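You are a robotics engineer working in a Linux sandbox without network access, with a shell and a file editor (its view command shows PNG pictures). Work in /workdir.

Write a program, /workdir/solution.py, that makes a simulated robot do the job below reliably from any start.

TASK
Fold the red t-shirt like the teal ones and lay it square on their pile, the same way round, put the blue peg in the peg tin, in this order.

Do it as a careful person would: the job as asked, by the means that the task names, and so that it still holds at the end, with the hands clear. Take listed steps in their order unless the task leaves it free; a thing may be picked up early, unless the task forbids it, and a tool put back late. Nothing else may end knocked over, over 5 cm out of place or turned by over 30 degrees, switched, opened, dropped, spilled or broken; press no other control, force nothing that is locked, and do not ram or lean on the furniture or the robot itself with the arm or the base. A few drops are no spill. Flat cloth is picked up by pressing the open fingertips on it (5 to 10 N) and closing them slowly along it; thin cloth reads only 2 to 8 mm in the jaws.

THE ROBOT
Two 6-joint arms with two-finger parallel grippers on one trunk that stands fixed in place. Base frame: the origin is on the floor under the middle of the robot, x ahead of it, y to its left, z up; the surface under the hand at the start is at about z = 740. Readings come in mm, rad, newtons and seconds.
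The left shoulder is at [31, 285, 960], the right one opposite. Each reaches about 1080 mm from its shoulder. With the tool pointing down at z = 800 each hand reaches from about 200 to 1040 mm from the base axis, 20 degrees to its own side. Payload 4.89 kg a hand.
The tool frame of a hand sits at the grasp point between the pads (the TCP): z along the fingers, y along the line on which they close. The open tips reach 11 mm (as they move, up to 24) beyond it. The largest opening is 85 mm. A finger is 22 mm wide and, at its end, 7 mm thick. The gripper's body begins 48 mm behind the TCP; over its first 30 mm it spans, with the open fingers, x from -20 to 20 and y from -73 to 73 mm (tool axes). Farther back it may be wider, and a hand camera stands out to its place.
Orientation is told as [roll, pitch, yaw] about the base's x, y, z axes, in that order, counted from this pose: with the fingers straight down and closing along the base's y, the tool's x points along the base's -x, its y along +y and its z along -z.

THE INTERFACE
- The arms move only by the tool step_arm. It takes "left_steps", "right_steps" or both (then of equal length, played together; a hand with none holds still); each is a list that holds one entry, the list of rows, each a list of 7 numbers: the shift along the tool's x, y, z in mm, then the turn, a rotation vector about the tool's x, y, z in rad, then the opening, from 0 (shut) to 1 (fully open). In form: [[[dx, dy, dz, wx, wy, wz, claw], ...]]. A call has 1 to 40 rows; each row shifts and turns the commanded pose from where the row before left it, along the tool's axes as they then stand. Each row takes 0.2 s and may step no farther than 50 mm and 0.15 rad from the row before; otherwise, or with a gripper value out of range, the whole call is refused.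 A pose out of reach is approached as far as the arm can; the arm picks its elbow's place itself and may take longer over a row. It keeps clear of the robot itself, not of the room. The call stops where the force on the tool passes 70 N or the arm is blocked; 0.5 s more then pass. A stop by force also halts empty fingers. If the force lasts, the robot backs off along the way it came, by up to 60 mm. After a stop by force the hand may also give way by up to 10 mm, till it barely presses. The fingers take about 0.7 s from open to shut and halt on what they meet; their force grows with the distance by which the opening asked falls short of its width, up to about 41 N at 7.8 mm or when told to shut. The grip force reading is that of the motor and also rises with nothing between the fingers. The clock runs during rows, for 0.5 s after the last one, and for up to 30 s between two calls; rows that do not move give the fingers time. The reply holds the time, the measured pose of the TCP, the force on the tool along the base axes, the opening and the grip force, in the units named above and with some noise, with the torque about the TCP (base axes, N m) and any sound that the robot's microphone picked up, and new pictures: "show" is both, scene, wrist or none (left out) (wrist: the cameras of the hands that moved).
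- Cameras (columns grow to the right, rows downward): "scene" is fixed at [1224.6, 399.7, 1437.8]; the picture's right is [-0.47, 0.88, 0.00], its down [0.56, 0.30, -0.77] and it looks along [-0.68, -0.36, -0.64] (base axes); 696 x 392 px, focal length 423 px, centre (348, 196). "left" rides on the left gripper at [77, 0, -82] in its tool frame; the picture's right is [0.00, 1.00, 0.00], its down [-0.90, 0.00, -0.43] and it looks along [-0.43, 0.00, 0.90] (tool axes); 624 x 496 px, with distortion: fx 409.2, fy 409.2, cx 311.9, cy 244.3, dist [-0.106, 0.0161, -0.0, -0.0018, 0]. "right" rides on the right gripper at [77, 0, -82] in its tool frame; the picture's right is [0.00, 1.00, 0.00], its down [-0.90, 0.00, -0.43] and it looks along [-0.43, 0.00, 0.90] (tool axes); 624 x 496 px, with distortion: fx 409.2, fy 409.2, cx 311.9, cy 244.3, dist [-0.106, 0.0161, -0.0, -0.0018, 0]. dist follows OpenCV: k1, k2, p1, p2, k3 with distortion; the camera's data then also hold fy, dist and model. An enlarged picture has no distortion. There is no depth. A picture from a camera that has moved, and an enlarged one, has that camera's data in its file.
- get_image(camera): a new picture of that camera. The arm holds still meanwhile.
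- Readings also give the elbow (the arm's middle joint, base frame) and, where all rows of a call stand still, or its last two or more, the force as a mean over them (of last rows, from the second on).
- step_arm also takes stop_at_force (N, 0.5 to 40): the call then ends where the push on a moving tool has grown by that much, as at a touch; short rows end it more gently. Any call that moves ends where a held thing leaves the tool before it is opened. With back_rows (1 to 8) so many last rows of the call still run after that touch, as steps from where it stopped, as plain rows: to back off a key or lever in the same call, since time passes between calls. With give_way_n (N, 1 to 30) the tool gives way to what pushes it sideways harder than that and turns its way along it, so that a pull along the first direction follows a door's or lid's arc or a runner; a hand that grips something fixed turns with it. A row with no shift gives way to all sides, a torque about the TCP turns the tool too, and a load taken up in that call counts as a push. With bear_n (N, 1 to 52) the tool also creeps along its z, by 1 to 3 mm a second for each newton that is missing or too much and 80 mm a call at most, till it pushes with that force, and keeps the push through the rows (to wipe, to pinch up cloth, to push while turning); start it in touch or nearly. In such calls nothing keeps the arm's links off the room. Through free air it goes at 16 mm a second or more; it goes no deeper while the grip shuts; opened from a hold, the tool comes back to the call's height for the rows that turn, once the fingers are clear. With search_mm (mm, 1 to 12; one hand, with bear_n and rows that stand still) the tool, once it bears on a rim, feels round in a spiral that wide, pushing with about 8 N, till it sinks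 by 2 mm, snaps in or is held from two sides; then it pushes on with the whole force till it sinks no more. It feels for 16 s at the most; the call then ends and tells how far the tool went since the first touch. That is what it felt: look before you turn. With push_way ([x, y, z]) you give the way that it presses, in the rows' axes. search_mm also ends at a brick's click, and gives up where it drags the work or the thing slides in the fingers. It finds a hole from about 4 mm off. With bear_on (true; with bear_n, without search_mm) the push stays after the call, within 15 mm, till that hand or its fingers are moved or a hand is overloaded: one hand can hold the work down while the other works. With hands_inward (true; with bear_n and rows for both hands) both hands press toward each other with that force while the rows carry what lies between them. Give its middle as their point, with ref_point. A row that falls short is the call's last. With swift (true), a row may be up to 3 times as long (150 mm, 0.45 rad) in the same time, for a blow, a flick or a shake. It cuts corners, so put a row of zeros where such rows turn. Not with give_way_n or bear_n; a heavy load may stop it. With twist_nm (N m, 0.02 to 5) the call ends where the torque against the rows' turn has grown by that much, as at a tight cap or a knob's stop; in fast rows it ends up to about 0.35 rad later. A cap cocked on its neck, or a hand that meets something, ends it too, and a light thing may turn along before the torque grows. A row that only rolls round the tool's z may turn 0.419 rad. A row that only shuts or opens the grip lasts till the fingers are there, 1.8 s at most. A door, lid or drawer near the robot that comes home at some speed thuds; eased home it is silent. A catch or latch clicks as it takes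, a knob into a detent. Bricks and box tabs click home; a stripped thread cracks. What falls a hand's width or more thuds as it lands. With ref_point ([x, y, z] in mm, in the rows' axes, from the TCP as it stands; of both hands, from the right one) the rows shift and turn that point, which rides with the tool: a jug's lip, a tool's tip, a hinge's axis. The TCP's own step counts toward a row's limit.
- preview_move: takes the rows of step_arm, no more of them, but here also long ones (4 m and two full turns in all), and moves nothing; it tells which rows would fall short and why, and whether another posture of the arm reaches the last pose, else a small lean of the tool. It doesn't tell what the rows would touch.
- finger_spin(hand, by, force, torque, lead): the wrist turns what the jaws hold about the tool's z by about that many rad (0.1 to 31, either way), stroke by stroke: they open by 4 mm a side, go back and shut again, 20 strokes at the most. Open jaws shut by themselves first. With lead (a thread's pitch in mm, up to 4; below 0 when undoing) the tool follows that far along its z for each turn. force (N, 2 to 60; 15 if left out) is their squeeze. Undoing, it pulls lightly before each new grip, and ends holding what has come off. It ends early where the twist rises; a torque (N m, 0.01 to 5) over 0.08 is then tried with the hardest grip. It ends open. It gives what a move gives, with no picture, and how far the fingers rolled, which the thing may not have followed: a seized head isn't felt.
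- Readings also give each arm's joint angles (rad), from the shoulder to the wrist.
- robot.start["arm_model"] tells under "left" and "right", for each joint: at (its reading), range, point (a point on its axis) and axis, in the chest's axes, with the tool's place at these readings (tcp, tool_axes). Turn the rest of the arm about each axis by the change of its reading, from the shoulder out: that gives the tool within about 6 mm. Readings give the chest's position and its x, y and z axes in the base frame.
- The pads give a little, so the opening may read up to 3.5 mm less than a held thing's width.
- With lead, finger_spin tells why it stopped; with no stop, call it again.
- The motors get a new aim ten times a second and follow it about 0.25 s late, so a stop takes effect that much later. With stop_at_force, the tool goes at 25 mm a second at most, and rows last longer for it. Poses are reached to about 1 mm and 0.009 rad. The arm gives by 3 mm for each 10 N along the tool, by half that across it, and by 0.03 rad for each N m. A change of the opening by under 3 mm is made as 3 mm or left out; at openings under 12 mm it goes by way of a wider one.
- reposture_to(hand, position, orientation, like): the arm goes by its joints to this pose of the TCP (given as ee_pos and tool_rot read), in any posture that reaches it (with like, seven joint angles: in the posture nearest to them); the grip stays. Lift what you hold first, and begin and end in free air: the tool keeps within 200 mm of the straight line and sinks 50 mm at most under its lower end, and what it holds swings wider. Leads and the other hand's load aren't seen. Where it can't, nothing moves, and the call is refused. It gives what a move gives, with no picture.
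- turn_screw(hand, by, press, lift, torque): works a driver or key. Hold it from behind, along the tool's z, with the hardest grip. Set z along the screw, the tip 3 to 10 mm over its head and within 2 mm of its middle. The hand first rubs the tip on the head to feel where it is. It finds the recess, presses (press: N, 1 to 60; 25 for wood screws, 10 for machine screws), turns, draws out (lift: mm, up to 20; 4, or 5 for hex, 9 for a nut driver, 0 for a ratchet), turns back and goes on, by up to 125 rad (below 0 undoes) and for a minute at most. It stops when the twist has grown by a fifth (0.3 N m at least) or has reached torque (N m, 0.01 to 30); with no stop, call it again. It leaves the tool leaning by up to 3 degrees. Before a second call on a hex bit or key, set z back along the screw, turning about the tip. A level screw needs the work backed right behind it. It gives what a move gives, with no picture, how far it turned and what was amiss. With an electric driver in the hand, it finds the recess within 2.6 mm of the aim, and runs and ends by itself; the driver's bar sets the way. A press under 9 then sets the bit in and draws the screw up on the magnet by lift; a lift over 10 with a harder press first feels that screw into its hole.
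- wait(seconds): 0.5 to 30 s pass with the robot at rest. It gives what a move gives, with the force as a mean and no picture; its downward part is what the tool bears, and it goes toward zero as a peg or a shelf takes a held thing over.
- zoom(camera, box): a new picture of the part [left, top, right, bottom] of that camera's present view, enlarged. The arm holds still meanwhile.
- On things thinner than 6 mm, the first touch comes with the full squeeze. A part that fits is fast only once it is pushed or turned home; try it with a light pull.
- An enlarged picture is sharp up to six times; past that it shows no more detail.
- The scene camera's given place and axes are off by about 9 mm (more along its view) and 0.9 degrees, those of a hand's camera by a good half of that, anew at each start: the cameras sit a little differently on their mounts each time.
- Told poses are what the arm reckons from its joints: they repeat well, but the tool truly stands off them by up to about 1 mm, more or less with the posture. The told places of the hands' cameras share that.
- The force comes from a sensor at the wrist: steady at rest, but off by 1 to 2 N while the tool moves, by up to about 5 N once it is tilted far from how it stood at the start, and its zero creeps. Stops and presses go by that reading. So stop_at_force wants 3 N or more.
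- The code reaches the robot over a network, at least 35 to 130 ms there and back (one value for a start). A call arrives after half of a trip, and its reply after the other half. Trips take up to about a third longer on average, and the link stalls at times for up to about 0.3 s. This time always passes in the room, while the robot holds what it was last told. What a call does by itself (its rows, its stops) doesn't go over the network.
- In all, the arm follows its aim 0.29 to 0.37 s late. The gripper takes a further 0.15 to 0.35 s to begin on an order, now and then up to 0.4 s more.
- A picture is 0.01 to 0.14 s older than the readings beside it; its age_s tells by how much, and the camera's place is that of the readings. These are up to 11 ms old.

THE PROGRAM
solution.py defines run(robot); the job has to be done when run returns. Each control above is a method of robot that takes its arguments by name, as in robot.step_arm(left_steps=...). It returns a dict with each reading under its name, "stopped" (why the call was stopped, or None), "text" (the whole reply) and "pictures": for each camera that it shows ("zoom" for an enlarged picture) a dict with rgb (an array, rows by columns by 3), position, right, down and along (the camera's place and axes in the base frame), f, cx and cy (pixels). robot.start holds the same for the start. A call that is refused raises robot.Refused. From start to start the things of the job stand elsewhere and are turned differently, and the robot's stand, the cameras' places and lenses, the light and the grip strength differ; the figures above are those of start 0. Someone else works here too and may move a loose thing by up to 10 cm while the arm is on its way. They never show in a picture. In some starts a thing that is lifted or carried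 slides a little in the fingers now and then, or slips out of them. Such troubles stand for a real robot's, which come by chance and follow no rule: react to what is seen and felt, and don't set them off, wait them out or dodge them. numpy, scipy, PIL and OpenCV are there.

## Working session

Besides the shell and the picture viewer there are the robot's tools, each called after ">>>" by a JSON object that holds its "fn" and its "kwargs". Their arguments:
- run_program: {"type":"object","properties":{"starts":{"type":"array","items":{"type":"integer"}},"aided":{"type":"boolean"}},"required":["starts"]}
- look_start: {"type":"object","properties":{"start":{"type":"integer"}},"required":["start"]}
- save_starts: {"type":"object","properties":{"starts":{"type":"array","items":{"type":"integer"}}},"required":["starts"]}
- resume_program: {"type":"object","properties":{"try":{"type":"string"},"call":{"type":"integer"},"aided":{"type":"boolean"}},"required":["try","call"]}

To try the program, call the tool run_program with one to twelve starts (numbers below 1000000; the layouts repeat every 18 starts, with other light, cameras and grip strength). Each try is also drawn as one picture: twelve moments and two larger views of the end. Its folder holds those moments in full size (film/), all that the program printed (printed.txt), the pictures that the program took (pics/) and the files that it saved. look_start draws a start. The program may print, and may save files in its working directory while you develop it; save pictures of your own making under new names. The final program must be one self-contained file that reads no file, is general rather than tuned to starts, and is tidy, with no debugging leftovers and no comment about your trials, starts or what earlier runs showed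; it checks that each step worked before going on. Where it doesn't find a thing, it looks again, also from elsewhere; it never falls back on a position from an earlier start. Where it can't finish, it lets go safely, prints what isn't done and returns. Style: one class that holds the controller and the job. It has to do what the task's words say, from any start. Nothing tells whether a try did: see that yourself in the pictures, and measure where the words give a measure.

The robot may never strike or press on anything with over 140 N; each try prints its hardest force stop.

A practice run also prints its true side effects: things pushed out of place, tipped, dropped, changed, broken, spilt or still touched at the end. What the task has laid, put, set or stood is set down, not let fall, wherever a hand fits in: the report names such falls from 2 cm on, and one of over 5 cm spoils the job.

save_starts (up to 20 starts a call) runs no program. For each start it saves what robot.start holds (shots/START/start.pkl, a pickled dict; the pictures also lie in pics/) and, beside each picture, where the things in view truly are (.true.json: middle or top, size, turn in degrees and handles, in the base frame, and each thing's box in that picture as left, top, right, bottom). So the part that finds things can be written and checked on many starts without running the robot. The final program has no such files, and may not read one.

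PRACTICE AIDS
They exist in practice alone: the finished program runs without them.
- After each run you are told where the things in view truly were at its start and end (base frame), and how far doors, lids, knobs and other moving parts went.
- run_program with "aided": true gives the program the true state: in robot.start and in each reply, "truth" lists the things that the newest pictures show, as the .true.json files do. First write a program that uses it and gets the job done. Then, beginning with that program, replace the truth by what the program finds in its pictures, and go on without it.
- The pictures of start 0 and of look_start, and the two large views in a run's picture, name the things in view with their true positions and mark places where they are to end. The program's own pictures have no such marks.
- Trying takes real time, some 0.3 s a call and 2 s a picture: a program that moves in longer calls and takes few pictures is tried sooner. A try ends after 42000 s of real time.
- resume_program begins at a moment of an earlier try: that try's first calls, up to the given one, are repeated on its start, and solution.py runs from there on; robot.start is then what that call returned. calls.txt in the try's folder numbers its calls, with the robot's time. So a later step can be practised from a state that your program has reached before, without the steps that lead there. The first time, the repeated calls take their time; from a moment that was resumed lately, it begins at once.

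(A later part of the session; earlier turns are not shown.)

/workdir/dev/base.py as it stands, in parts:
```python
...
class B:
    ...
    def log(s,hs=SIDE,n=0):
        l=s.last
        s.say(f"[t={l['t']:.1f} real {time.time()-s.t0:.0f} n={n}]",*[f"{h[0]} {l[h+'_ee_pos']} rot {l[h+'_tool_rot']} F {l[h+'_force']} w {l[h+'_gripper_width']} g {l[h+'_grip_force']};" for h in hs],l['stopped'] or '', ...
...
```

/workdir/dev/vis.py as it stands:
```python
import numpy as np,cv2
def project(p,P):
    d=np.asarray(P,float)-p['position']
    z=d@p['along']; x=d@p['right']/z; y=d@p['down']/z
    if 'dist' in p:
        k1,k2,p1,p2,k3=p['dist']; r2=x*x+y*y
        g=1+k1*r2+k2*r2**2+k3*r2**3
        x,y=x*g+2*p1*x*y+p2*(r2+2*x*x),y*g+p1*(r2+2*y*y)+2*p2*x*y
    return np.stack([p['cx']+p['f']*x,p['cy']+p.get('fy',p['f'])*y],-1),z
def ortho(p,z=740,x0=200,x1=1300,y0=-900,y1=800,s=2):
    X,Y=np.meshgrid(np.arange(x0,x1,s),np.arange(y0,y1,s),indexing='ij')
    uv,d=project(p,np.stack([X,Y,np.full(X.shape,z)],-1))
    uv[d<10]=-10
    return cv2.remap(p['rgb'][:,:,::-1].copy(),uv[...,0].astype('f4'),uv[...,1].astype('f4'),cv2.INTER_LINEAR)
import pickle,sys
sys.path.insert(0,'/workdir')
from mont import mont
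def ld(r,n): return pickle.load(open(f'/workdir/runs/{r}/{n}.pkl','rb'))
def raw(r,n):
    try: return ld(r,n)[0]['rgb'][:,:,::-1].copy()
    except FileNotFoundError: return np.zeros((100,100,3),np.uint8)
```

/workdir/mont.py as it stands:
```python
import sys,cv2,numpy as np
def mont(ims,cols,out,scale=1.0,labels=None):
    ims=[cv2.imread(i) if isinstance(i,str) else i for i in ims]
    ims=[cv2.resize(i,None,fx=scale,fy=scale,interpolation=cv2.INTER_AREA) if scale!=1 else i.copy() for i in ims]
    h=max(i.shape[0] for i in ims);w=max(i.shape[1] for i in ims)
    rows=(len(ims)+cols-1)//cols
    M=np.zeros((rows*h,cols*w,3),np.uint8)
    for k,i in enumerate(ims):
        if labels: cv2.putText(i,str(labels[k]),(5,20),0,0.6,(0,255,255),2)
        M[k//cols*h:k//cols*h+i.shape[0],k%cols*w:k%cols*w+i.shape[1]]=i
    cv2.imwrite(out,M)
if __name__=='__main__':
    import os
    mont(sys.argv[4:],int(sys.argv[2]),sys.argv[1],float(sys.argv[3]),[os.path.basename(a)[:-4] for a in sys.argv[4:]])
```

View /workdir/v/a.png

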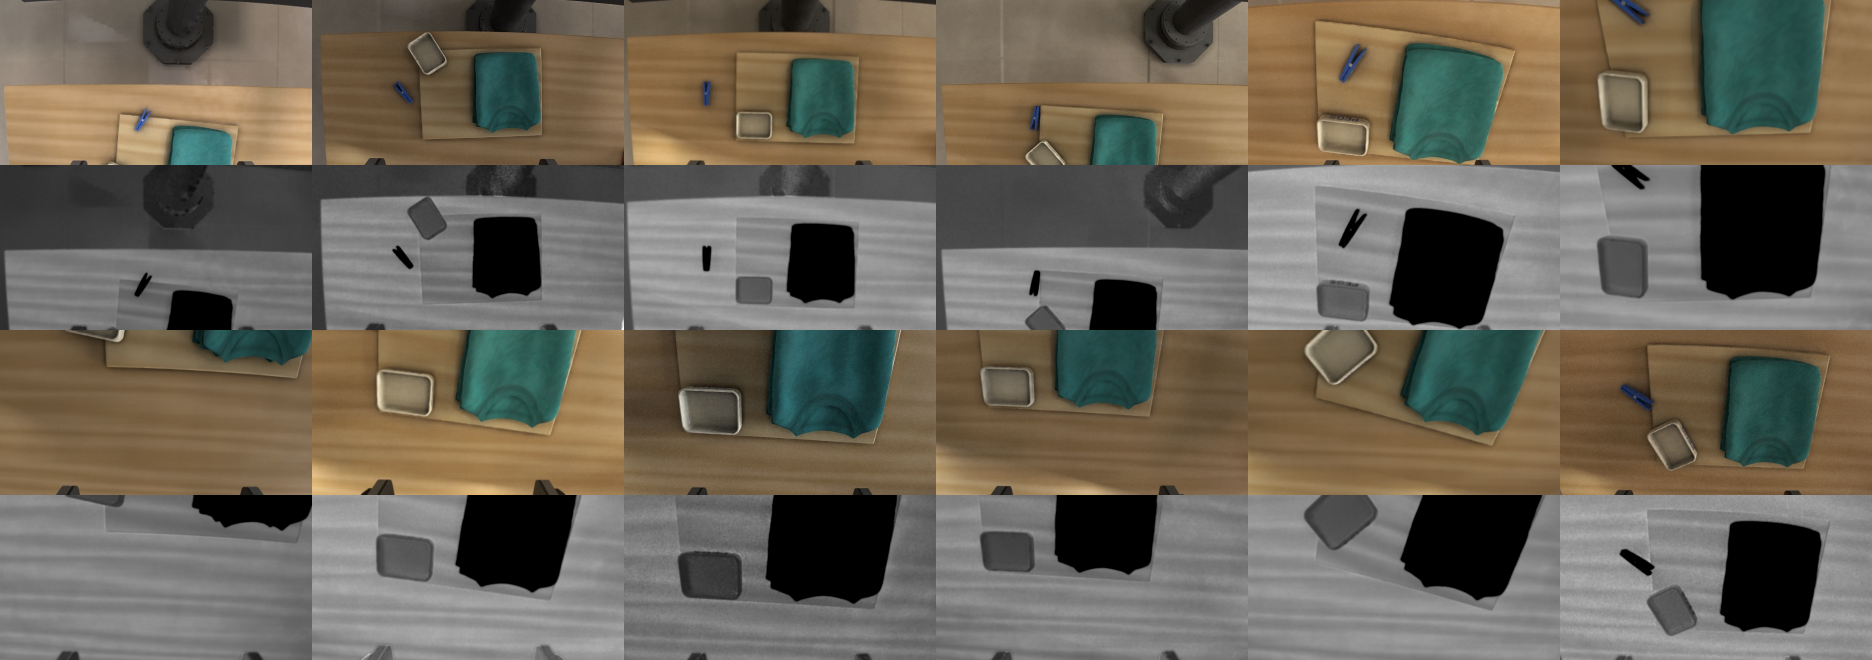

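```bash
cd /workdir; python - <<'E'
import sys,json,glob;sys.path.insert(0,'dev')
from vis import *
import collections
D=collections.defaultdict(list)
for d in glob.glob('shots/*'):
    st=pickle.load(open(d+'/start.pkl','rb'))
    T={}
    for c in('scene','left','right'):
        for t in json.load(open(d+f'/pics/000_{c}.true.json'))['things']: T[t['name']]=t
    for c in('left','right'):
        p=st['pictures'][c]
        f=np.log(cv2.GaussianBlur(p['rgb'].astype('f4'),(0,0),1)+4); ch=np.dstack([f[...,0]-f[...,1],f[...,1]-f[...,2]])
        wood=np.median(ch[300:420,220:400].reshape(-1,2),0) if c=='right' else np.median(ch[:100,150:400].reshape(-1,2),0)
        D['wood abs'].append(wood)
        def samp(n,P):
            (u,v),_=project(p,P)
            if 5<u<619 and 5<v<290: D[n].append(np.median(ch[int(v)-2:int(v)+3,int(u)-2:int(u)+3].reshape(-1,2),0)-wood)
        for n,t in T.items():
            if n=='red t-shirt':
                for dd in([-60,0,0],[-30,-30,0],[-90,-20,-20]): samp(n,np.array(t['centre'])+dd)
            elif n=='blue peg': a=np.radians(t['yaw']); 
            elif n=='linen board': samp(n,np.array(t['centre'])+[0,-50,5])
            elif 'centre' in t: samp(n,t['centre'])
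        m=(ch[...,1]<-0.3)&(ch[...,0]<0); m[290:]=0
        if m.sum()>100: D['blue'].append(np.median(ch[m],0)-wood)
        h=T['red t-shirt']['centre']; samp('floor',[h[0]-100,h[1]+220,740])
for n,v in D.items():
    v=np.array(v); print(n,len(v),'min',v.min(0).round(2),'med',np.median(v,0).round(2),'max',v.max(0).round(2),'sum',v.sum(1).min().round(2),v.sum(1).max().round(2))
for s in (0,7,8,16,13,14,12):
    p=ld(f'005_start{s}','mid')[0]
    f=np.log(cv2.GaussianBlur(p['rgb'].astype('f4'),(0,0),1)+4); ch=np.dstack([f[...,0]-f[...,1],f[...,1]-f[...,2]])
    w=np.median(ch[:150,150:400].reshape(-1,2),0); r=ch-w; m=(r[...,0]-r[...,1]>.45)&(r[...,0]>.1)
    print(s,w.round(2),np.percentile(r[m],[2,50,98],axis=0).round(2).tolist(),np.median(r[:250,540:].reshape(-1,2),0).round(2))
E
```

```text
wood abs 46 min [0.15 0.26] med [0.22 0.35] max [0.29 0.43] sum 0.45 0.68
folded teal t-shirt 18 min [-0.98 -0.36] med [-0.91 -0.32] max [-0.87 -0.28] sum -1.34 -1.15
linen board 18 min [-0.03 -0.02] med [-0.02 -0.  ] max [0.03 0.03] sum -0.04 0.06
peg tin 19 min [-0.15 -0.2 ] med [-0.13 -0.18] max [-0.09 -0.14] sum -0.35 -0.23
blue 13 min [-0.64 -0.96] med [-0.55 -0.89] max [-0.47 -0.84] sum -1.6 -1.33
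floor 14 min [-0.16 -0.29] med [-0.15 -0.26] max [-0.12 -0.21] sum -0.44 -0.34
red t-shirt 31 min [ 0.01 -0.3 ] med [ 0.74 -0.22] max [ 0.93 -0.02] sum -0.01 0.7
0 [0.18 0.37] [[0.4, -0.3], [0.68, -0.25], [0.81, -0.15]] [-0.12 -0.22]
7 [0.18 0.34] [[0.38, -0.31], [0.72, -0.26], [0.94, -0.15]] [-0.13 -0.23]
8 [0.23 0.37] [[0.38, -0.31], [0.69, -0.25], [0.83, -0.16]] [-0.12 -0.22]
16 [0.26 0.35] [[0.38, -0.3], [0.69, -0.25], [0.84, -0.15]] [-0.1 -0.2]
13 [0.27 0.37] [[0.36, -0.32], [0.72, -0.27], [0.9, -0.15]] [-0.09 -0.22]
14 [0.23 0.34] [[0.39, -0.29], [0.73, -0.23], [0.89, -0.14]] [-0.12 -0.21]
12 [0.18 0.32] [[0.42, -0.32], [0.78, -0.26], [0.99, -0.14]] [-0.06 -0.21]
```

```bash
cd /workdir; mkdir -p src; cat > src/a_head.py <<'E'
"""Fold the red t-shirt onto the teal pile, then put the blue peg in its tin."""
import itertools

import cv2
import numpy as np
from scipy.optimize import least_squares
from scipy.spatial.transform import Rotation

LEFT, RIGHT = "left", "right"
SIDE = {LEFT: 1, RIGHT: -1}
DOWN = np.diag([-1.0, 1.0, -1.0])  # tool axes with the fingers straight down
OPEN = 85.0                        # widest opening, mm
ARM = 800.0                        # shoulder to first wrist joint, nearly straight, mm
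ROLL = 2.85                        # usable roll of the wrist to either side, rad
PINCH = 44.0                       # opening from which cloth is pinched up, mm
SWIFT = 140.0                      # row length in free air, mm


class Folder:
    """Controls both arms and does the job.

    A hand's aim is [x, y, z, yaw, tilt x, tilt y, gap]: the place of its fingertips, with z
    counted from the table top, its turn about the vertical, its lean and its opening.
    A frame is (origin, angle) on the table; its u runs along the angle, its v to the left.
    A step that doesn't work raises RuntimeError.
    """

    def __init__(self, robot):
        self.robot = robot
        self.reading = robot.start
        self.table = 740.0
        self.edges = {}
        self.pile = None
        self.pile_size = None
        self.pile_top = 50.0
        self.sent, self.aim, self.mount, self.lens, self.base = {}, {}, {}, {}, {}
        for hand in SIDE:
            self.base[hand] = (np.array(robot.start["arm_model"][hand]["point"][0])
                               + robot.start["chest position"])
            self.sync(hand)
            picture = robot.start["pictures"][hand]
            place, axes = self.sent[hand]
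            view = np.column_stack([picture[k] for k in ("right", "down", "along")])
            self.mount[hand] = (axes.T @ (picture["position"] - place), axes.T @ view)
            self.lens[hand] = (np.array([[picture["f"], 0, picture["cx"]],
                                         [0, picture["fy"], picture["cy"]], [0, 0, 1]]),
                               np.array(picture["dist"], float))

    # ---------------------------------------------------------------- geometry

    @staticmethod
    def turn(vector):
        return cv2.Rodrigues(np.array(vector, float))[0]

    @staticmethod
    def along(angle):
        return np.array([np.cos(angle), np.sin(angle)])

    @staticmethod
    def angle(vector):
        return float(np.arctan2(vector[1], vector[0]))

    @staticmethod
    def wrap(angle, period=2 * np.pi):
        return (angle + period / 2) % period - period / 2

    @staticmethod
    def unit(vector):
        return vector / max(np.linalg.norm(vector), 1e-9)

    def world(self, frame, points):
        basis = np.array([self.along(frame[1]), self.along(frame[1] + np.pi / 2)])
        return frame[0] + np.asarray(points, float) @ basis

    def local(self, frame, points):
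        basis = np.array([self.along(frame[1]), self.along(frame[1] + np.pi / 2)])
        return (np.asarray(points, float) - frame[0]) @ basis.T

    def box(self, outline):
        """Frame (u along the long side), length and width of the rectangle round an outline."""
        centre, size, degrees = cv2.minAreaRect(outline.astype(np.float32))
        angle = np.radians(degrees) + (np.pi / 2 if size[1] > size[0] else 0)
        return (np.array(centre), self.wrap(angle, np.pi)), max(size), min(size)

    @staticmethod
    def area(outline):
        return cv2.contourArea(outline.astype(np.float32))

    @staticmethod
    def depth(outline, point):
        """How far a point lies inside an outline; negative outside."""
        return cv2.pointPolygonTest(outline.astype(np.float32), tuple(map(float, point)), True)

    @staticmethod
    def square(centre, half):
        return centre + half * np.array([[1, 1], [1, -1], [-1, -1], [-1, 1]])

    # -------------------------------------------------------------- kinematics

    @staticmethod
    def tip(gap):
        """How far the fingertips reach beyond the TCP at this opening."""
        return np.sqrt(57.15 ** 2 - (gap / 2 - 5) ** 2) - 32.93

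    def heading(self, hand, point):
        """Direction of the arm's plane when its wrist is over this point."""
        out = point[:2] - self.base[hand][:2]
        return self.angle(out) + SIDE[hand] * np.arcsin(134 / max(np.linalg.norm(out), 134))

    def distance(self, hand, points):
        return np.linalg.norm(points - self.base[hand][:2], axis=-1)

    def stretch(self, hand, place, axes):
        """Distance from the shoulder to the first wrist joint in this tool pose."""
        wrist = place - 242 * axes[:, 2]
        normal = np.append(self.along(self.heading(hand, wrist) + np.pi / 2), 0)
        reach = wrist - 100 * self.unit(np.cross(axes[:, 2], normal)) - self.base[hand]
        return np.linalg.norm(reach - normal * (reach @ normal))

    def plain_pose(self, aim, lean=(0, 0)):
        axes = self.turn([*lean, 0]) @ self.turn([*aim[4:6], 0]) @ self.turn([0, 0, aim[3]]) @ DOWN
        corner = 11 * abs(axes[2, 0]) + (aim[6] / 2 + 7) * abs(axes[2, 1])
        return aim[:3] + [0, 0, self.table + corner] - self.tip(aim[6]) * axes[:, 2], axes

    def least_lean(self, hand, aim, axis, most):
        """Smallest lean about a level axis that brings the aim within reach."""
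        low, high = 0.0, most
        if self.stretch(hand, *self.plain_pose(aim)) <= ARM:
            return axis * low
        for _ in range(9):
            middle = (low + high) / 2
            if self.stretch(hand, *self.plain_pose(aim, axis * middle)) <= ARM:
                high = middle
            else:
                low = middle
        return axis * high

    def tool_pose(self, hand, aim):
        """TCP and tool axes for an aim, leaning outward where the reach needs it."""
        axis = self.along(self.angle(aim[:2] - self.base[hand][:2]) - np.pi / 2)
        return self.plain_pose(aim, self.least_lean(hand, aim, axis, 1.4))

    def measured(self, hand):
        axes = Rotation.from_euler("xyz", self.reading[hand + "_tool_rot"]).as_matrix() @ DOWN
        return np.array(self.reading[hand + "_ee_pos"], float), axes

    def gap(self, hand):
        return self.reading[hand + "_gripper_width"]

    def push(self, hand):
        return self.reading[hand + "_force"][2]

    def sync(self, hand, gap=None, axes=None):
        """Take the measured pose as the commanded one."""
        place, measured_axes = self.measured(hand)
        axes = measured_axes if axes is None else axes
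        gap = min(self.gap(hand), OPEN) if gap is None else gap
        self.sent[hand] = place, axes
        swing = np.cross([0, 0, -1], axes[:, 2])
        tilt = self.unit(swing) * np.arccos(np.clip(-axes[2, 2], -1, 1))
        heading = self.heading(hand, place - 242 * axes[:, 2])
        yaw = heading + self.wrap(self.angle(-(self.turn(-tilt) @ axes)[:, 0]) - heading)
        aim = np.array([0, 0, 0, yaw, tilt[0], tilt[1], gap])
        aim[:3] = place - self.plain_pose(aim)[0]
        self.aim[hand] = aim

    # ------------------------------------------------------------------ motion

    def merged(self, aim, way):
        aim = aim.copy()
        for key, index in (("at", slice(0, 2)), ("z", 2), ("yaw", 3), ("tilt", slice(4, 6)), ("gap", 6)):
            if key in way:
                aim[index] = way[key]
        return aim

    def leg(self, starts, ends, poses, step, swing):
        """The fewest even rows that lead each hand from one aim to the next."""
        count = 1
        while True:
            rows, worst = {}, 0.0
            for hand in ends:
                rows[hand] = []
                place, axes = poses[hand]
                for i in range(1, count + 1):
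                    aim = starts[hand] + (ends[hand] - starts[hand]) * i / count
                    aim[6] = ends[hand][6]
                    new_place, new_axes = self.tool_pose(hand, aim)
                    shift = axes.T @ (new_place - place)
                    spin = cv2.Rodrigues(axes.T @ new_axes)[0].ravel()
                    worst = max(worst, np.linalg.norm(shift) / step, np.linalg.norm(spin) / swing)
                    rows[hand].append(([*shift, *spin, aim[6] / OPEN], aim, (new_place, new_axes)))
                    place, axes = new_place, new_axes
            if worst <= 1:
                return rows
            if count > 120:
                raise RuntimeError("no smooth way to the pose")
            count = max(count + 1, int(count * min(worst, 3)))

    def move(self, ways, step=45.0, **options):
        """Lead the hands through their ways: dicts of at, z, yaw, tilt, gap and step.

        Returns True where a stop that was asked for ended the move.
        """
        swift = step > 49
        if swift:
            options["swift"] = True
        aims = {hand: self.aim[hand] for hand in ways}
        poses = {hand: self.sent[hand] for hand in ways}
        rows = {hand: [] for hand in ways}
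        for legs in itertools.zip_longest(*ways.values(), fillvalue={}):
            ends = {hand: self.merged(aims[hand], way) for hand, way in zip(ways, legs)}
            size = min(way.get("step", step) for way in legs)
            for hand, part in self.leg(aims, ends, poses, size, 0.42 if swift else 0.14).items():
                rows[hand] += part
                poses[hand] = part[-1][2]
            aims = ends
        for first in range(0, len(rows[next(iter(ways))]), 40):
            parts = {hand: rows[hand][first:first + 40] for hand in ways}
            if self.play(parts, options):
                return True
        return False

    def play(self, parts, options):
        steps = {hand + "_steps": [[[float(x) for x in row[0]] for row in part]] for hand, part in parts.items()}
        try:
            self.reading = self.robot.step_arm(**steps, **options)
        except self.robot.Refused as refusal:
            raise RuntimeError(f"a move was refused: {refusal}") from None
        stop = self.reading["stopped"]
        touched = bool(stop) and "as much as was asked" in stop
        short = False
        for hand, part in parts.items():
            place = self.measured(hand)[0]
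            _, aim, pose = min(part, key=lambda row: np.linalg.norm(row[2][0] - place)) if stop else part[-1]
            if stop or np.linalg.norm(pose[0] - place) > 20:
                short = True
                self.sync(hand, aim[6], pose[1] if touched else None)
            else:
                self.aim[hand], self.sent[hand] = aim, pose
        if short and not touched:
            raise RuntimeError(stop or "an arm fell short of its aim")
        return touched

    def stance(self, hand, spot, closing, prefer=None):
        """Yaw and tilt for working at a spot with the fingers closing along an angle."""
        heading = self.heading(hand, spot)
        prefer = self.aim[hand][3] if prefer is None else prefer
        yaws = heading + self.wrap(closing - np.pi / 2 - heading, np.pi) + np.array([-np.pi, 0, np.pi])
        yaw = min(yaws[abs(yaws - heading) < ROLL], key=lambda option: abs(option - prefer))
        axis = self.along(closing)
        if axis @ self.along(heading - np.pi / 2) < 0:
            axis = -axis
        tilt = self.least_lean(hand, np.array([*spot, 0, yaw, 0, 0, 0]), axis, 0.5)
        return dict(at=spot, yaw=yaw, tilt=tilt)

    def rise(self, hand, height):
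        """The way, if one is needed, that takes the hand straight up to a height."""
        return [dict(z=height)] if self.aim[hand][2] < height - 5 else []

    def touch(self, hand, lowest):
        """Lower the hand till it touches; returns the height of the fingertips."""
        self.move({hand: [dict(z=lowest)]}, step=4, stop_at_force=3.5)
        return self.aim[hand][2]

E
cat > src/b_vision.py <<'E'
    # ------------------------------------------------------------------ vision

    def camera(self, hand, pose):
        offset, view = self.mount[hand]
        return pose[0] + pose[1] @ offset, pose[1] @ view

    def to_plane(self, hand, pose, pixels, height):
        """Where the rays through these pixels meet the level plane at a height over the table."""
        place, view = self.camera(hand, pose)
        rays = cv2.undistortPoints(np.float64(pixels).reshape(-1, 1, 2), *self.lens[hand]).reshape(-1, 2)
        rays = np.column_stack([rays, np.ones(len(rays))]) @ view.T
        return place[:2] + rays[:, :2] * ((self.table + height - place[2]) / np.minimum(rays[:, 2:], -0.05))

    def to_pixels(self, hand, pose, points, height):
        place, view = self.camera(hand, pose)
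        points = (np.column_stack([points, np.full(len(points), self.table + height)]) - place) @ view
        return cv2.projectPoints(points, np.zeros(3), np.zeros(3), *self.lens[hand])[0].reshape(-1, 2)

    @staticmethod
    def in_view(pixels, margin):
        """Which pixels lie in the part of a hand's picture that its open fingers leave free."""
        col, row = pixels.T
        inside = (abs(col - 312) < 312 - margin) & (row > margin) & (row < 496 - margin)
        return inside & ((row < 292 - margin) | (abs(col - 312) < 110 - margin))

    def snap(self, hand):
        """A picture of a hand's camera as masks; colours are taken relative to the wood in it."""
        rgb = self.robot.get_image(camera=hand)["pictures"][hand]["rgb"]
        tone = np.log(cv2.GaussianBlur(rgb.astype(np.float32), (0, 0), 1) + 4)
        rg, gb = tone[..., 0] - tone[..., 1], tone[..., 1] - tone[..., 2]
        wood = (rg > 0.08) & (rg < 0.4) & (gb > 0.23) & (gb < 0.55)
        if wood.sum() > 500:
            rg, gb = rg - np.median(rg[wood]), gb - np.median(gb[wood])
        else:
            rg, gb = rg - 0.22, gb - 0.35
        return dict(hand=hand, pose=self.measured(hand),
                    red=(rg > 0.26) & (gb < 0),
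                    teal=(rg < -0.5) & (gb > -0.6),
                    blue=(gb < -0.55) & (rg < 0.1),
                    pale=(rg + gb < -0.15) & (rg > -0.4) & (rg < 0.1) & (gb > -0.55),
                    wood=rg + gb > -0.19)

    def blobs(self, shot, colour, height):
        """Outlines on the table of a colour's patches, each with whether it is wholly in view."""
        mask = cv2.morphologyEx(shot[colour].astype(np.uint8), cv2.MORPH_OPEN, np.ones((3, 3), np.uint8))
        if colour == "pale":
            mask = cv2.morphologyEx(mask, cv2.MORPH_OPEN, cv2.getStructuringElement(cv2.MORPH_ELLIPSE, (11, 11)))
        else:
            mask = cv2.morphologyEx(mask, cv2.MORPH_CLOSE, np.ones((5, 5), np.uint8))
        found = []
        for contour in cv2.findContours(mask, cv2.RETR_EXTERNAL, cv2.CHAIN_APPROX_NONE)[0]:
            if len(contour) > 30:
                pixels = contour.reshape(-1, 2)
                outline = self.to_plane(shot["hand"], shot["pose"], pixels, height)
                if self.on_table(outline.mean(0), -10):
                    found.append((outline, bool(self.in_view(pixels, 2).all())))
        return sorted(found, key=lambda blob: -self.area(blob[0]))

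    def on_table(self, points, margin):
        return self.table_margin(points) > margin

    def table_margin(self, points):
        """How far points lie within the table's near and side edges and the arms' range."""
        x, y = points[..., 0], points[..., 1]
        return np.minimum.reduce([x - self.edges.get("near", 200), 1150 - x,
                                  self.edges.get(LEFT, 900) - y, y - self.edges.get(RIGHT, -1100)])

    def view_aim(self, hand, spot, height, yaw, back=0.0):
        """The aim from which the camera sees a spot, from above it or drawn back toward the shoulder."""
        out = self.angle(spot - self.base[hand][:2])
        tilt = 0.22 * self.along(yaw + np.pi / 2) + np.arctan2(back, height) * self.along(out - np.pi / 2)
        aim = np.array([0, 0, 0, yaw, *tilt, OPEN])
        place = self.camera(hand, self.plain_pose(aim))[0]
        aim[:3] = np.append(spot - back * self.along(out), self.table + height) - place
        return aim

    @staticmethod
    def way_to(aim):
        return dict(at=aim[:2], z=aim[2], yaw=aim[3], tilt=aim[4:6], gap=aim[6])

    def reachable_view(self, hand, spot, height, yaw):
        for back in range(0, 600, 30):
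            aim = self.view_aim(hand, spot, height, yaw, back)
            if self.stretch(hand, *self.plain_pose(aim)) <= ARM:
                break
        return aim, back

    def best_view(self, hand, region, lowest, level):
        """An aim from which a region is wholly in view, as near and as upright as may be."""
        spot = (region.min(0) + region.max(0)) / 2
        heading = self.heading(hand, spot)
        region = cv2.convexHull(region.astype(np.float32)).reshape(-1, 2)
        best = None
        for yaw in heading + np.linspace(-2.7, 2.7, 13):
            for height in range(lowest, 700, 70):
                aim, back = self.reachable_view(hand, spot, height, yaw)
                seen = self.in_view(self.to_pixels(hand, self.plain_pose(aim), region, level), 18)
                cost = height / 3 + back + 25 * abs(yaw - self.aim[hand][3]) + 1000 * (1 - seen.mean())
                if best is None or cost < best[0]:
                    best = cost, aim
                if seen.all():
                    break
        return best[1]

    def look(self, hand, region, lowest, level=0.0):
        """Take a picture of a region of the table, with the other hand out of the way."""
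        aim = self.best_view(hand, region, lowest, level)
        other = RIGHT if hand == LEFT else LEFT
        ways = {hand: self.rise(hand, 120) + [self.way_to(aim)]}
        ways.update(self.make_room(other, min(region[:, 1].min(), aim[1]) if hand == LEFT
                                   else max(region[:, 1].max(), aim[1])))
        self.move(ways, SWIFT)
        return self.snap(hand)

    def make_room(self, hand, y):
        """The ways, if any are needed, that take an idle hand well to its own side of y."""
        side = SIDE[hand]
        if side * (self.aim[hand][1] - y) > 300:
            return {}
        rest = np.array([480.0, side * max(side * y + 340, 260)])
        return {hand: self.rise(hand, 120) + [dict(at=rest, z=300, yaw=-side * np.pi / 2, tilt=(0, 0))]}

    def pick_out(self, shot, thing):
        """The outline of a thing in a picture and whether it is whole, or None."""
        colour, level, least, most = {"shirt": ("red", 4, 6000, 250000),
                                      "pile": ("teal", self.pile_top, 8000, 90000),
                                      "peg": ("blue", 20, 400, 2600),
                                      "tin": ("pale", 32, 4000, 12500)}[thing]
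        for outline, whole in self.blobs(shot, colour, level):
            if not least < self.area(outline) < most:
                continue
            if thing in ("peg", "tin"):
                frame, length, width = self.box(outline)
                if self.pile is not None and (abs(self.local(self.pile, frame[0])) < self.pile_size / 2).all():
                    continue
                if not (45 < length < 95 and width < 45 if thing == "peg" else whole and length < 135 and width > 55):
                    continue
            return outline, whole
        return None

    def find(self, hand, thing, region, lowest):
        """The outline of a thing: looked for where it is expected, round there, then everywhere."""
        level = self.pile_top if thing == "pile" else 0
        centre = (region.min(0) + region.max(0)) / 2
        places = [region, self.square(centre, 200)]
        places += [self.square(np.array([x, SIDE[hand] * y]), 190) for y in (50, 350, 620) for x in (500, 800)]
        for place in places:
            for _ in range(3):
                found = self.pick_out(self.look(hand, place, lowest, level), thing)
                if found is None:
                    break
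                outline, whole = found
                if whole:
                    return outline
                place = outline.mean(0) + 1.25 * (outline - outline.mean(0))
        raise RuntimeError(f"the {thing} isn't to be seen")

    # ------------------------------------------------------------------ survey

    def rim(self, shot):
        """Pixels on the border of the table top."""
        mask = cv2.morphologyEx((shot["wood"] | shot["red"]).astype(np.uint8), cv2.MORPH_OPEN, np.ones((5, 5), np.uint8))
        contours = cv2.findContours(mask, cv2.RETR_EXTERNAL, cv2.CHAIN_APPROX_NONE)[0]
        if not contours:
            return np.zeros((0, 2))
        pixels = max(contours, key=cv2.contourArea).reshape(-1, 2)
        return pixels[self.in_view(pixels, 4)][::3]

    def find_edges(self, shot):
        """The table's near edge and its edge on this hand's side, as far as a picture shows them."""
        hand, pixels = shot["hand"], self.rim(shot)
        if len(pixels) < 20:
            return
        points = self.to_plane(hand, shot["pose"], pixels, 0)
        for name, values, sign in (("near", points[:, 0], -1), (hand, points[:, 1], SIDE[hand])):
            support = (abs(values[:, None] - values) < 6).sum(1)
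            outermost = sign * values > (sign * values).max() - 25
            if name not in self.edges and support[outermost].max() > 25:
                self.edges[name] = float(np.median(values[outermost & (support > 25)]))

    def calibrate(self, hand, shots):
        """Fit the camera's true seat on the hand, so that the table's edges agree in all pictures."""
        offset, view = self.mount[hand]
        lines = np.array([self.edges["near"], self.edges[hand]])
        samples = []
        for shot in shots:
            pixels = self.rim(shot)
            if len(pixels):
                miss = abs(self.to_plane(hand, shot["pose"], pixels, 0) - lines)
                keep = (miss.min(1) < 22) & (miss.max(1) > 40)
                if keep.any():
                    samples.append((shot["pose"], pixels[keep], miss[keep].argmin(1)))

        def errors(x):
            self.mount[hand] = offset + x[:3], self.turn(x[3:6]) @ view
            misses = [self.local((lines + x[6:8], x[8]), self.to_plane(hand, pose, pixels, 0))[np.arange(len(edge)), edge]
                      for pose, pixels, edge in samples]
            return np.concatenate(misses + [x[:3] / 4, x[3:6] / 0.008])

        fit = least_squares(errors, np.zeros(9), loss="soft_l1", x_scale=[1, 1, 1, .002, .002, .002, 1, 1, .002]).x
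        errors(fit)
        self.edges["near"], self.edges[hand] = lines + fit[6:8]

    def survey(self):
        """Find the table, set the cameras right on its edges and note where the things lie."""
        shots = {hand: [] for hand in SIDE}

        def take(views):
            self.move({hand: [self.way_to(self.reachable_view(hand, *view)[0])] for hand, view in views.items()}, SWIFT)
            for hand in views:
                shots[hand].append(self.snap(hand))

        for x, y in ((800, 330), (470, 400), (400, 700), (330, 150)):
            views = {hand: (np.array([x, side * y - 60.0]), 600, 0.0) for hand, side in SIDE.items()
                     if x > 450 or hand not in self.edges or ("near" not in self.edges and hand == LEFT)}
            if views:
                take(views)
            for hand in views if x < 700 else ():
                self.find_edges(shots[hand][-1])
        if len(self.edges) < 3:
            raise RuntimeError("the table's edges aren't to be seen")
        for inset, height, yaw in ((170, 560, 1.6), (70, 300, 0.0), (110, 450, -1.6)):
            spots = {hand: np.array([max(self.edges["near"] + inset, 420), self.edges[hand] - side * inset])
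                     for hand, side in SIDE.items()}
            take({hand: (spot, height, self.heading(hand, spot) + SIDE[hand] * yaw) for hand, spot in spots.items()})
        spot = np.array([max(self.edges["near"] + 120, 430), self.edges[LEFT] - 150])
        self.move({LEFT: [dict(at=spot, z=150, yaw=0, tilt=(0, 0), gap=PINCH), dict(z=15, step=60)]}, SWIFT)
        rise = self.touch(LEFT, -20)
        self.table += rise
        for hand in SIDE:
            self.aim[hand][2] -= rise
        self.move({LEFT: [dict(z=120)]}, SWIFT)
        for hand in SIDE:
            self.calibrate(hand, shots[hand])
        self.seen = {}
        for thing in ("shirt", "pile", "peg", "tin"):
            found = [blob for hand in SIDE for shot in shots[hand] if (blob := self.pick_out(shot, thing))]
            self.seen[thing] = (max(found, key=lambda blob: (blob[1], self.area(blob[0])))[0] if found
                                else self.square(np.array([650.0, 0.0]), 200))

    def find_pile(self):
        """Measure the pile; its frame's u points to the collars."""
        outline = self.find(RIGHT, "pile", self.seen["pile"], 380)
        (centre, angle), length, width = self.box(outline)
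        u, v = self.local((centre, angle), outline).T
        reach = [np.median(abs(u[(sign * u > length / 4) & (abs(v) < width / 8)])) for sign in (1, -1)]
        self.pile = centre, angle if reach[0] < reach[1] else self.wrap(angle + np.pi)
        self.pile_size = np.array([length, width])
        self.seen["pile"] = outline

    def feel_pile(self):
        """Touch the pile lightly for its height."""
        self.move({RIGHT: [dict(at=self.pile[0], z=150, tilt=(0, 0), gap=PINCH), dict(z=self.pile_top + 30, step=60)]}, SWIFT)
        self.pile_top = self.touch(RIGHT, 5)

E
cat > src/d_peg.py <<'E'
    # --------------------------------------------------------------------- peg

    def locate(self, thing):
        """Frame of the peg or the tin, seen from right above it."""
        outline = self.seen[thing]
        for _ in range(3):
            centre = outline.mean(0)
            outline = self.find(RIGHT, thing, self.square(centre, 65), 280)
            if np.linalg.norm(outline.mean(0) - centre) < 30:
                break
        self.seen[thing] = outline
        return self.middle(outline, thing)

    def middle(self, outline, thing):
        frame = self.box(outline)[0]
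        if thing == "peg":
            moments = cv2.moments(cv2.convexHull(outline.astype(np.float32)))
            frame = frame[0], np.arctan2(2 * moments["mu11"], moments["mu20"] - moments["mu02"]) / 2
            points = self.local(frame, outline)
            frame = self.world(frame, (points.min(0) + points.max(0)) / 2), frame[1]
        return frame

    def peg_in_tin(self):
        """Whether a picture from above shows the peg within the tin's rim."""
        tin = self.locate("tin")
        found = self.pick_out(self.snap(RIGHT), "peg")
        if found is None:
            return False
        self.seen["peg"] = found[0]
        return self.depth(self.seen["tin"], found[0].mean(0)) > 12 and np.linalg.norm(found[0].mean(0) - tin[0]) < 35

    def hover(self, thing, frame):
        """Bring the fingers across a thing, looking at it on the way in case it has been moved."""
        for _ in range(4):
            stance = self.stance(RIGHT, frame[0], frame[1] + np.pi / 2)
            gap = OPEN if thing == "peg" else 0
            over = dict(stance, at=frame[0] + 30 * self.along(stance["yaw"]), z=130, gap=gap)
            self.move({RIGHT: self.rise(RIGHT, 110) + [over]}, SWIFT if thing == "peg" else 70)
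            shot = self.snap(RIGHT)
            found = self.pick_out(shot, thing)
            if found is None or np.linalg.norm(self.middle(found[0], thing)[0] - frame[0]) < 18:
                return stance, found is not None
            frame = self.middle(found[0], thing)
        raise RuntimeError(f"the {thing} doesn't stay in place")

    def take_peg(self):
        stance, seen = self.hover("peg", self.locate("peg"))
        if not seen:
            raise RuntimeError("the peg is no longer where it was seen")
        self.move({RIGHT: [dict(stance, z=75, gap=36), dict(z=32, step=25)]})
        floor = self.touch(RIGHT, 1)
        self.move({RIGHT: [dict(z=floor + 2.5), dict(gap=0)]})
        self.move({RIGHT: [dict(z=floor + 20, step=12), dict(z=120)]})
        if not 8 < self.gap(RIGHT) < 28:
            raise RuntimeError("the peg isn't in the fingers")

    def stow_peg(self):
        """Put the peg in the tin."""
        tin = self.locate("tin")
        self.take_peg()
        stance, _ = self.hover("tin", tin)
        self.move({RIGHT: [dict(stance, z=75), dict(z=35, step=20)]})
        floor = self.touch(RIGHT, 3)
        self.move({RIGHT: [dict(z=floor + 1), dict(gap=30), dict(z=floor + 30, step=15), dict(z=130)]})
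        if not self.peg_in_tin():
            raise RuntimeError("the peg isn't in the tin")

E
cat > dev/hooks.py <<'E'


import time, pickle, traceback
class Spy:
    def __init__(s,r):
        s.r=r; s.start=r.start; s.Refused=r.Refused; s.f=open('log.txt','w'); s.t0=time.time(); s.n=0; s.tag=''
    def say(s,*a): print(*a,file=s.f,flush=True)
    def step_arm(s,**k):
        l=s.r.step_arm(**k); s.n+=1; hs=[h for h in SIDE if h+'_steps' in k]
        extra=[x for x in l['text'].split('\n') if ': [' not in x and x.split(':')[0] not in('t','left_gripper_width','right_gripper_width','left_grip_force','right_grip_force')]
        s.say(f"#{s.n} t={l['t']:.1f} real {time.time()-s.t0:.0f} n={len(k[hs[0]+'_steps'][0])}",*[f"{h[0]} {np.round(l[h+'_ee_pos']).astype(int).tolist()} F {l[h+'_force']} w {l[h+'_gripper_width']};" for h in hs],*[e[:130] for e in extra])
        return l
    def get_image(s,camera):
        r=s.r.get_image(camera=camera); s.n+=1
        pickle.dump((r['pictures'][camera],r.get('truth'),s.owner.mount.get(camera),s.owner.measured(camera) if camera in SIDE else None,s.owner.table),open(f'p{s.n:03d}_{s.tag}.pkl','wb'))
        t=next((x for x in (r.get('truth') or []) if 'red' in x['name']),{})
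        s.say(f'#{s.n} pic',camera,s.tag,*[np.array(t[k]).astype(int).tolist() for k in('own_corners','neck','top_z') if k in t])
        return r
    def wait(s,**k): s.n+=1; return s.r.wait(**k)
HEAP={0:(594.5,169.1),1:(560,-23),2:(472,376),3:(555,355),4:(651,364),5:(606,466),6:(612,498),7:(535,167),8:(605,230),9:(586,212),10:(557,226),11:(511,232),12:(507,239),13:(533,174),14:(549,243),15:(491,396),16:(648,434),17:(606,309)}
def layout(robot): return min(HEAP,key=lambda i:np.linalg.norm(np.array(robot.start['left_ee_pos'][:2])-HEAP[i]))
def spied(cls,robot):
    spy=Spy(robot); f=cls(spy); spy.owner=f; f.say=spy.say; return f,spy
E
cat > dev/t1.py <<'E'
def run(robot):
    f,spy=spied(Folder,robot)
    m0=dict(f.mount)
    try:
        spy.tag='survey'; f.survey()
        for h in SIDE: spy.say('CAL',h,(f.mount[h][0]-m0[h][0]).round(1),cv2.Rodrigues(f.mount[h][1]@m0[h][1].T)[0].ravel().round(4))
        spy.say('RES edges',{k:round(v,1) for k,v in f.edges.items()},round(f.table,1),{k:v.mean(0).round() for k,v in f.seen.items()})
        spy.tag='pile'; f.find_pile(); f.feel_pile(); f.find_pile()
        spy.say('RES pile',f.pile[0].round(1),round(np.degrees(f.pile[1]),1),f.pile_size.round(),round(f.pile_top,1))
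        spy.tag='heap'; f.find(LEFT,'shirt',f.seen['shirt'],400)
        spy.tag='peg'
        for th in('tin','peg'):
            fr=f.locate(th); spy.say('RES',th,fr[0].round(1),round(np.degrees(fr[1])),np.round(f.box(f.seen[th])[1:]))
        f.stow_peg(); print('ok')
    except Exception: spy.say(traceback.format_exc()); print('FAIL')
E
cat src/a_head.py src/b_vision.py src/d_peg.py dev/hooks.py dev/t1.py > solution.py; python -c "import solution"
```

```text
(no output)
```

>>> {"fn": "run_program", "kwargs": {"starts": [1,4,6,16,17,11]}}

```text
start 1: the program ran to its end; ended at 54 s after 50 calls; force stops 0; side effects: none; picture: runs/006_start1/film.png
truly, at the start (base frame, mm): red t-shirt middle [843.0, 62.0, 778.0], its own corners (two of the hem, then the upper outer ends) [[847.0, -11.0, 741.0], [830.0, 62.0, 741.0], [936.0, 119.0, 741.0], [761.0, 10.0, 741.0]], the middle of its top edge [850.0, 142.0, 747.0], 19% lying open; blue peg middle [524.0, -719.0, 748.0], turned -11.0 degrees; linen tin top [645.0, -687.0, 754.0], turned 40.0 degrees
truly, at the end (base frame, mm): red t-shirt middle [843.0, 62.0, 778.0], its own corners (two of the hem, then the upper outer ends) [[847.0, -11.0, 741.0], [830.0, 62.0, 741.0], [936.0, 119.0, 741.0], [761.0, 10.0, 741.0]], the middle of its top edge [850.0, 142.0, 747.0], 19% lying open; blue peg middle [645.0, -688.0, 762.0], turned 41.0 degrees; linen tin top [645.0, -687.0, 754.0], turned 40.0 degrees; peg tin middle [645.0, -687.0, 764.0], turned 40.0 degrees; linen board middle [627.0, -531.0, 745.0], turned -94.0 degrees; folded teal t-shirt middle [633.0, -461.0, 781.0], turned -92.0 degrees; folded teal t-shirt middle [631.0, -472.0, 760.0], turned -95.0 degrees
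ok

start 4: the program ran to its end; ended at 51 s after 48 calls; force stops 0; side effects: none; picture: runs/006_start4/film.png
truly, at the start (base frame, mm): red t-shirt middle [716.0, 388.0, 778.0], its own corners (two of the hem, then the upper outer ends) [[732.0, 316.0, 741.0], [703.0, 384.0, 741.0], [798.0, 459.0, 741.0], [644.0, 322.0, 741.0]], the middle of its top edge [710.0, 467.0, 747.0], 18% lying open; blue peg middle [452.0, -405.0, 748.0], turned -141.0 degrees; linen tin top [344.0, -330.0, 754.0], turned 32.0 degrees; folded teal t-shirt middle [452.0, -105.0, 781.0], turned -86.0 degrees; linen board middle [454.0, -175.0, 745.0], turned -88.0 degrees; folded teal t-shirt middle [454.0, -112.0, 760.0], turned -89.0 degrees; peg tin middle [344.0, -330.0, 764.0], turned 32.0 degrees
truly, at the end (base frame, mm): red t-shirt middle [716.0, 388.0, 778.0], its own corners (two of the hem, then the upper outer ends) [[732.0, 316.0, 741.0], [703.0, 384.0, 741.0], [798.0, 459.0, 741.0], [644.0, 322.0, 741.0]], the middle of its top edge [710.0, 467.0, 747.0], 18% lying open; blue peg middle [343.0, -328.0, 762.0], turned -149.0 degrees; linen tin top [344.0, -330.0, 754.0], turned 32.0 degrees; peg tin middle [344.0, -330.0, 764.0], turned 32.0 degrees; linen board middle [454.0, -175.0, 745.0], turned -88.0 degrees; folded teal t-shirt middle [452.0, -105.0, 781.0], turned -86.0 degrees; folded teal t-shirt middle [454.0, -112.0, 760.0], turned -89.0 degrees
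ok

start 6: the program ran to its end; ended at 52 s after 48 calls; force stops 0; side effects: none; picture: runs/006_start6/film.png
truly, at the start (base frame, mm): red t-shirt middle [651.0, 518.0, 778.0], its own corners (two of the hem, then the upper outer ends) [[669.0, 446.0, 741.0], [639.0, 514.0, 741.0], [731.0, 591.0, 741.0], [580.0, 450.0, 741.0]], the middle of its top edge [642.0, 597.0, 747.0], 18% lying open; blue peg middle [451.0, -310.0, 748.0], turned 177.0 degrees; linen tin top [543.0, -167.0, 754.0], turned -92.0 degrees; folded teal t-shirt middle [470.0, 27.0, 781.0], turned -90.0 degrees; peg tin middle [543.0, -167.0, 764.0], turned -92.0 degrees; folded teal t-shirt middle [468.0, 18.0, 760.0], turned -93.0 degrees; linen board middle [467.0, -43.0, 745.0], turned -92.0 degrees
truly, at the end (base frame, mm): red t-shirt middle [651.0, 518.0, 778.0], its own corners (two of the hem, then the upper outer ends) [[669.0, 446.0, 741.0], [639.0, 514.0, 741.0], [731.0, 591.0, 741.0], [580.0, 450.0, 741.0]], the middle of its top edge [642.0, 597.0, 747.0], 18% lying open; blue peg middle [544.0, -167.0, 762.0], turned 88.0 degrees; linen tin top [543.0, -167.0, 754.0], turned -92.0 degrees; peg tin middle [543.0, -167.0, 764.0], turned -92.0 degrees; linen board middle [467.0, -43.0, 745.0], turned -92.0 degrees; folded teal t-shirt middle [470.0, 27.0, 781.0], turned -90.0 degrees; folded teal t-shirt middle [468.0, 18.0, 760.0], turned -93.0 degrees
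ok

start 16: the program ran to its end; ended at 54 s after 48 calls; force stops 0; side effects: none; picture: runs/006_start16/film.png
truly, at the start (base frame, mm): red t-shirt middle [873.0, 470.0, 778.0], its own corners (two of the hem, then the upper outer ends) [[887.0, 398.0, 741.0], [860.0, 467.0, 741.0], [956.0, 539.0, 741.0], [799.0, 406.0, 741.0]], the middle of its top edge [868.0, 550.0, 747.0], 19% lying open; blue peg middle [525.0, -181.0, 758.0], turned 150.0 degrees; linen tin top [704.0, -252.0, 754.0], turned 63.0 degrees; folded teal t-shirt middle [663.0, -12.0, 781.0], turned -94.0 degrees; folded teal t-shirt middle [661.0, -25.0, 760.0], turned -97.0 degrees; linen board middle [655.0, -82.0, 745.0], turned -95.0 degrees; peg tin middle [704.0, -252.0, 764.0], turned 63.0 degrees
truly, at the end (base frame, mm): red t-shirt middle [873.0, 470.0, 778.0], its own corners (two of the hem, then the upper outer ends) [[887.0, 398.0, 741.0], [860.0, 467.0, 741.0], [956.0, 539.0, 741.0], [799.0, 406.0, 741.0]], the middle of its top edge [868.0, 550.0, 747.0], 19% lying open; blue peg middle [705.0, -252.0, 762.0], turned 62.0 degrees; linen tin top [704.0, -252.0, 754.0], turned 63.0 degrees; peg tin middle [704.0, -252.0, 764.0], turned 63.0 degrees; linen board middle [655.0, -82.0, 745.0], turned -95.0 degrees; folded teal t-shirt middle [663.0, -12.0, 781.0], turned -94.0 degrees; folded teal t-shirt middle [661.0, -25.0, 760.0], turned -97.0 degrees
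ok

start 17: the program ran to its end; ended at 50 s after 48 calls; force stops 0; side effects: none; picture: runs/006_start17/film.png
truly, at the start (base frame, mm): red t-shirt middle [876.0, 334.0, 778.0], its own corners (two of the hem, then the upper outer ends) [[902.0, 265.0, 741.0], [864.0, 329.0, 741.0], [946.0, 416.0, 741.0], [814.0, 258.0, 741.0]], the middle of its top edge [858.0, 411.0, 747.0], 19% lying open; blue peg middle [585.0, -441.0, 753.0], turned 56.0 degrees; linen tin top [692.0, -372.0, 754.0], turned -155.0 degrees; folded teal t-shirt middle [629.0, -165.0, 781.0], turned -91.0 degrees; folded teal t-shirt middle [627.0, -176.0, 760.0], turned -94.0 degrees; linen board middle [625.0, -235.0, 745.0], turned -93.0 degrees; peg tin middle [692.0, -372.0, 764.0], turned -155.0 degrees
truly, at the end (base frame, mm): red t-shirt middle [876.0, 334.0, 778.0], its own corners (two of the hem, then the upper outer ends) [[902.0, 265.0, 741.0], [864.0, 329.0, 741.0], [946.0, 416.0, 741.0], [814.0, 258.0, 741.0]], the middle of its top edge [858.0, 411.0, 747.0], 19% lying open; blue peg middle [691.0, -372.0, 762.0], turned 25.0 degrees; linen tin top [692.0, -372.0, 754.0], turned -155.0 degrees; peg tin middle [692.0, -372.0, 764.0], turned -155.0 degrees; linen board middle [625.0, -235.0, 745.0], turned -93.0 degrees; folded teal t-shirt middle [629.0, -165.0, 781.0], turned -91.0 degrees; folded teal t-shirt middle [627.0, -176.0, 760.0], turned -94.0 degrees
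ok

start 11: the program ran to its end; ended at 47 s after 48 calls; force stops 0; side effects: none; picture: runs/006_start11/film.png
truly, at the start (base frame, mm): red t-shirt middle [906.0, 404.0, 778.0], its own corners (two of the hem, then the upper outer ends) [[908.0, 331.0, 741.0], [892.0, 404.0, 741.0], [998.0, 460.0, 741.0], [823.0, 353.0, 741.0]], the middle of its top edge [913.0, 484.0, 747.0], 19% lying open; blue peg middle [517.0, -337.0, 758.0], turned 76.0 degrees; linen tin top [622.0, -386.0, 752.0], turned 23.0 degrees; folded teal t-shirt middle [616.0, -116.0, 781.0], turned -97.0 degrees; linen board middle [605.0, -185.0, 745.0], turned -99.0 degrees; folded teal t-shirt middle [614.0, -130.0, 760.0], turned -100.0 degrees; peg tin middle [622.0, -387.0, 762.0], turned 23.0 degrees
truly, at the end (base frame, mm): red t-shirt middle [906.0, 404.0, 778.0], its own corners (two of the hem, then the upper outer ends) [[908.0, 331.0, 741.0], [892.0, 404.0, 741.0], [998.0, 460.0, 741.0], [823.0, 353.0, 741.0]], the middle of its top edge [913.0, 484.0, 747.0], 19% lying open; blue peg middle [624.0, -387.0, 760.0], turned 25.0 degrees; linen tin top [622.0, -386.0, 752.0], turned 23.0 degrees; peg tin middle [622.0, -388.0, 762.0], turned 23.0 degrees; linen board middle [605.0, -185.0, 745.0], turned -99.0 degrees; folded teal t-shirt middle [616.0, -116.0, 781.0], turned -97.0 degrees; folded teal t-shirt middle [614.0, -130.0, 760.0], turned -100.0 degrees
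ok
```

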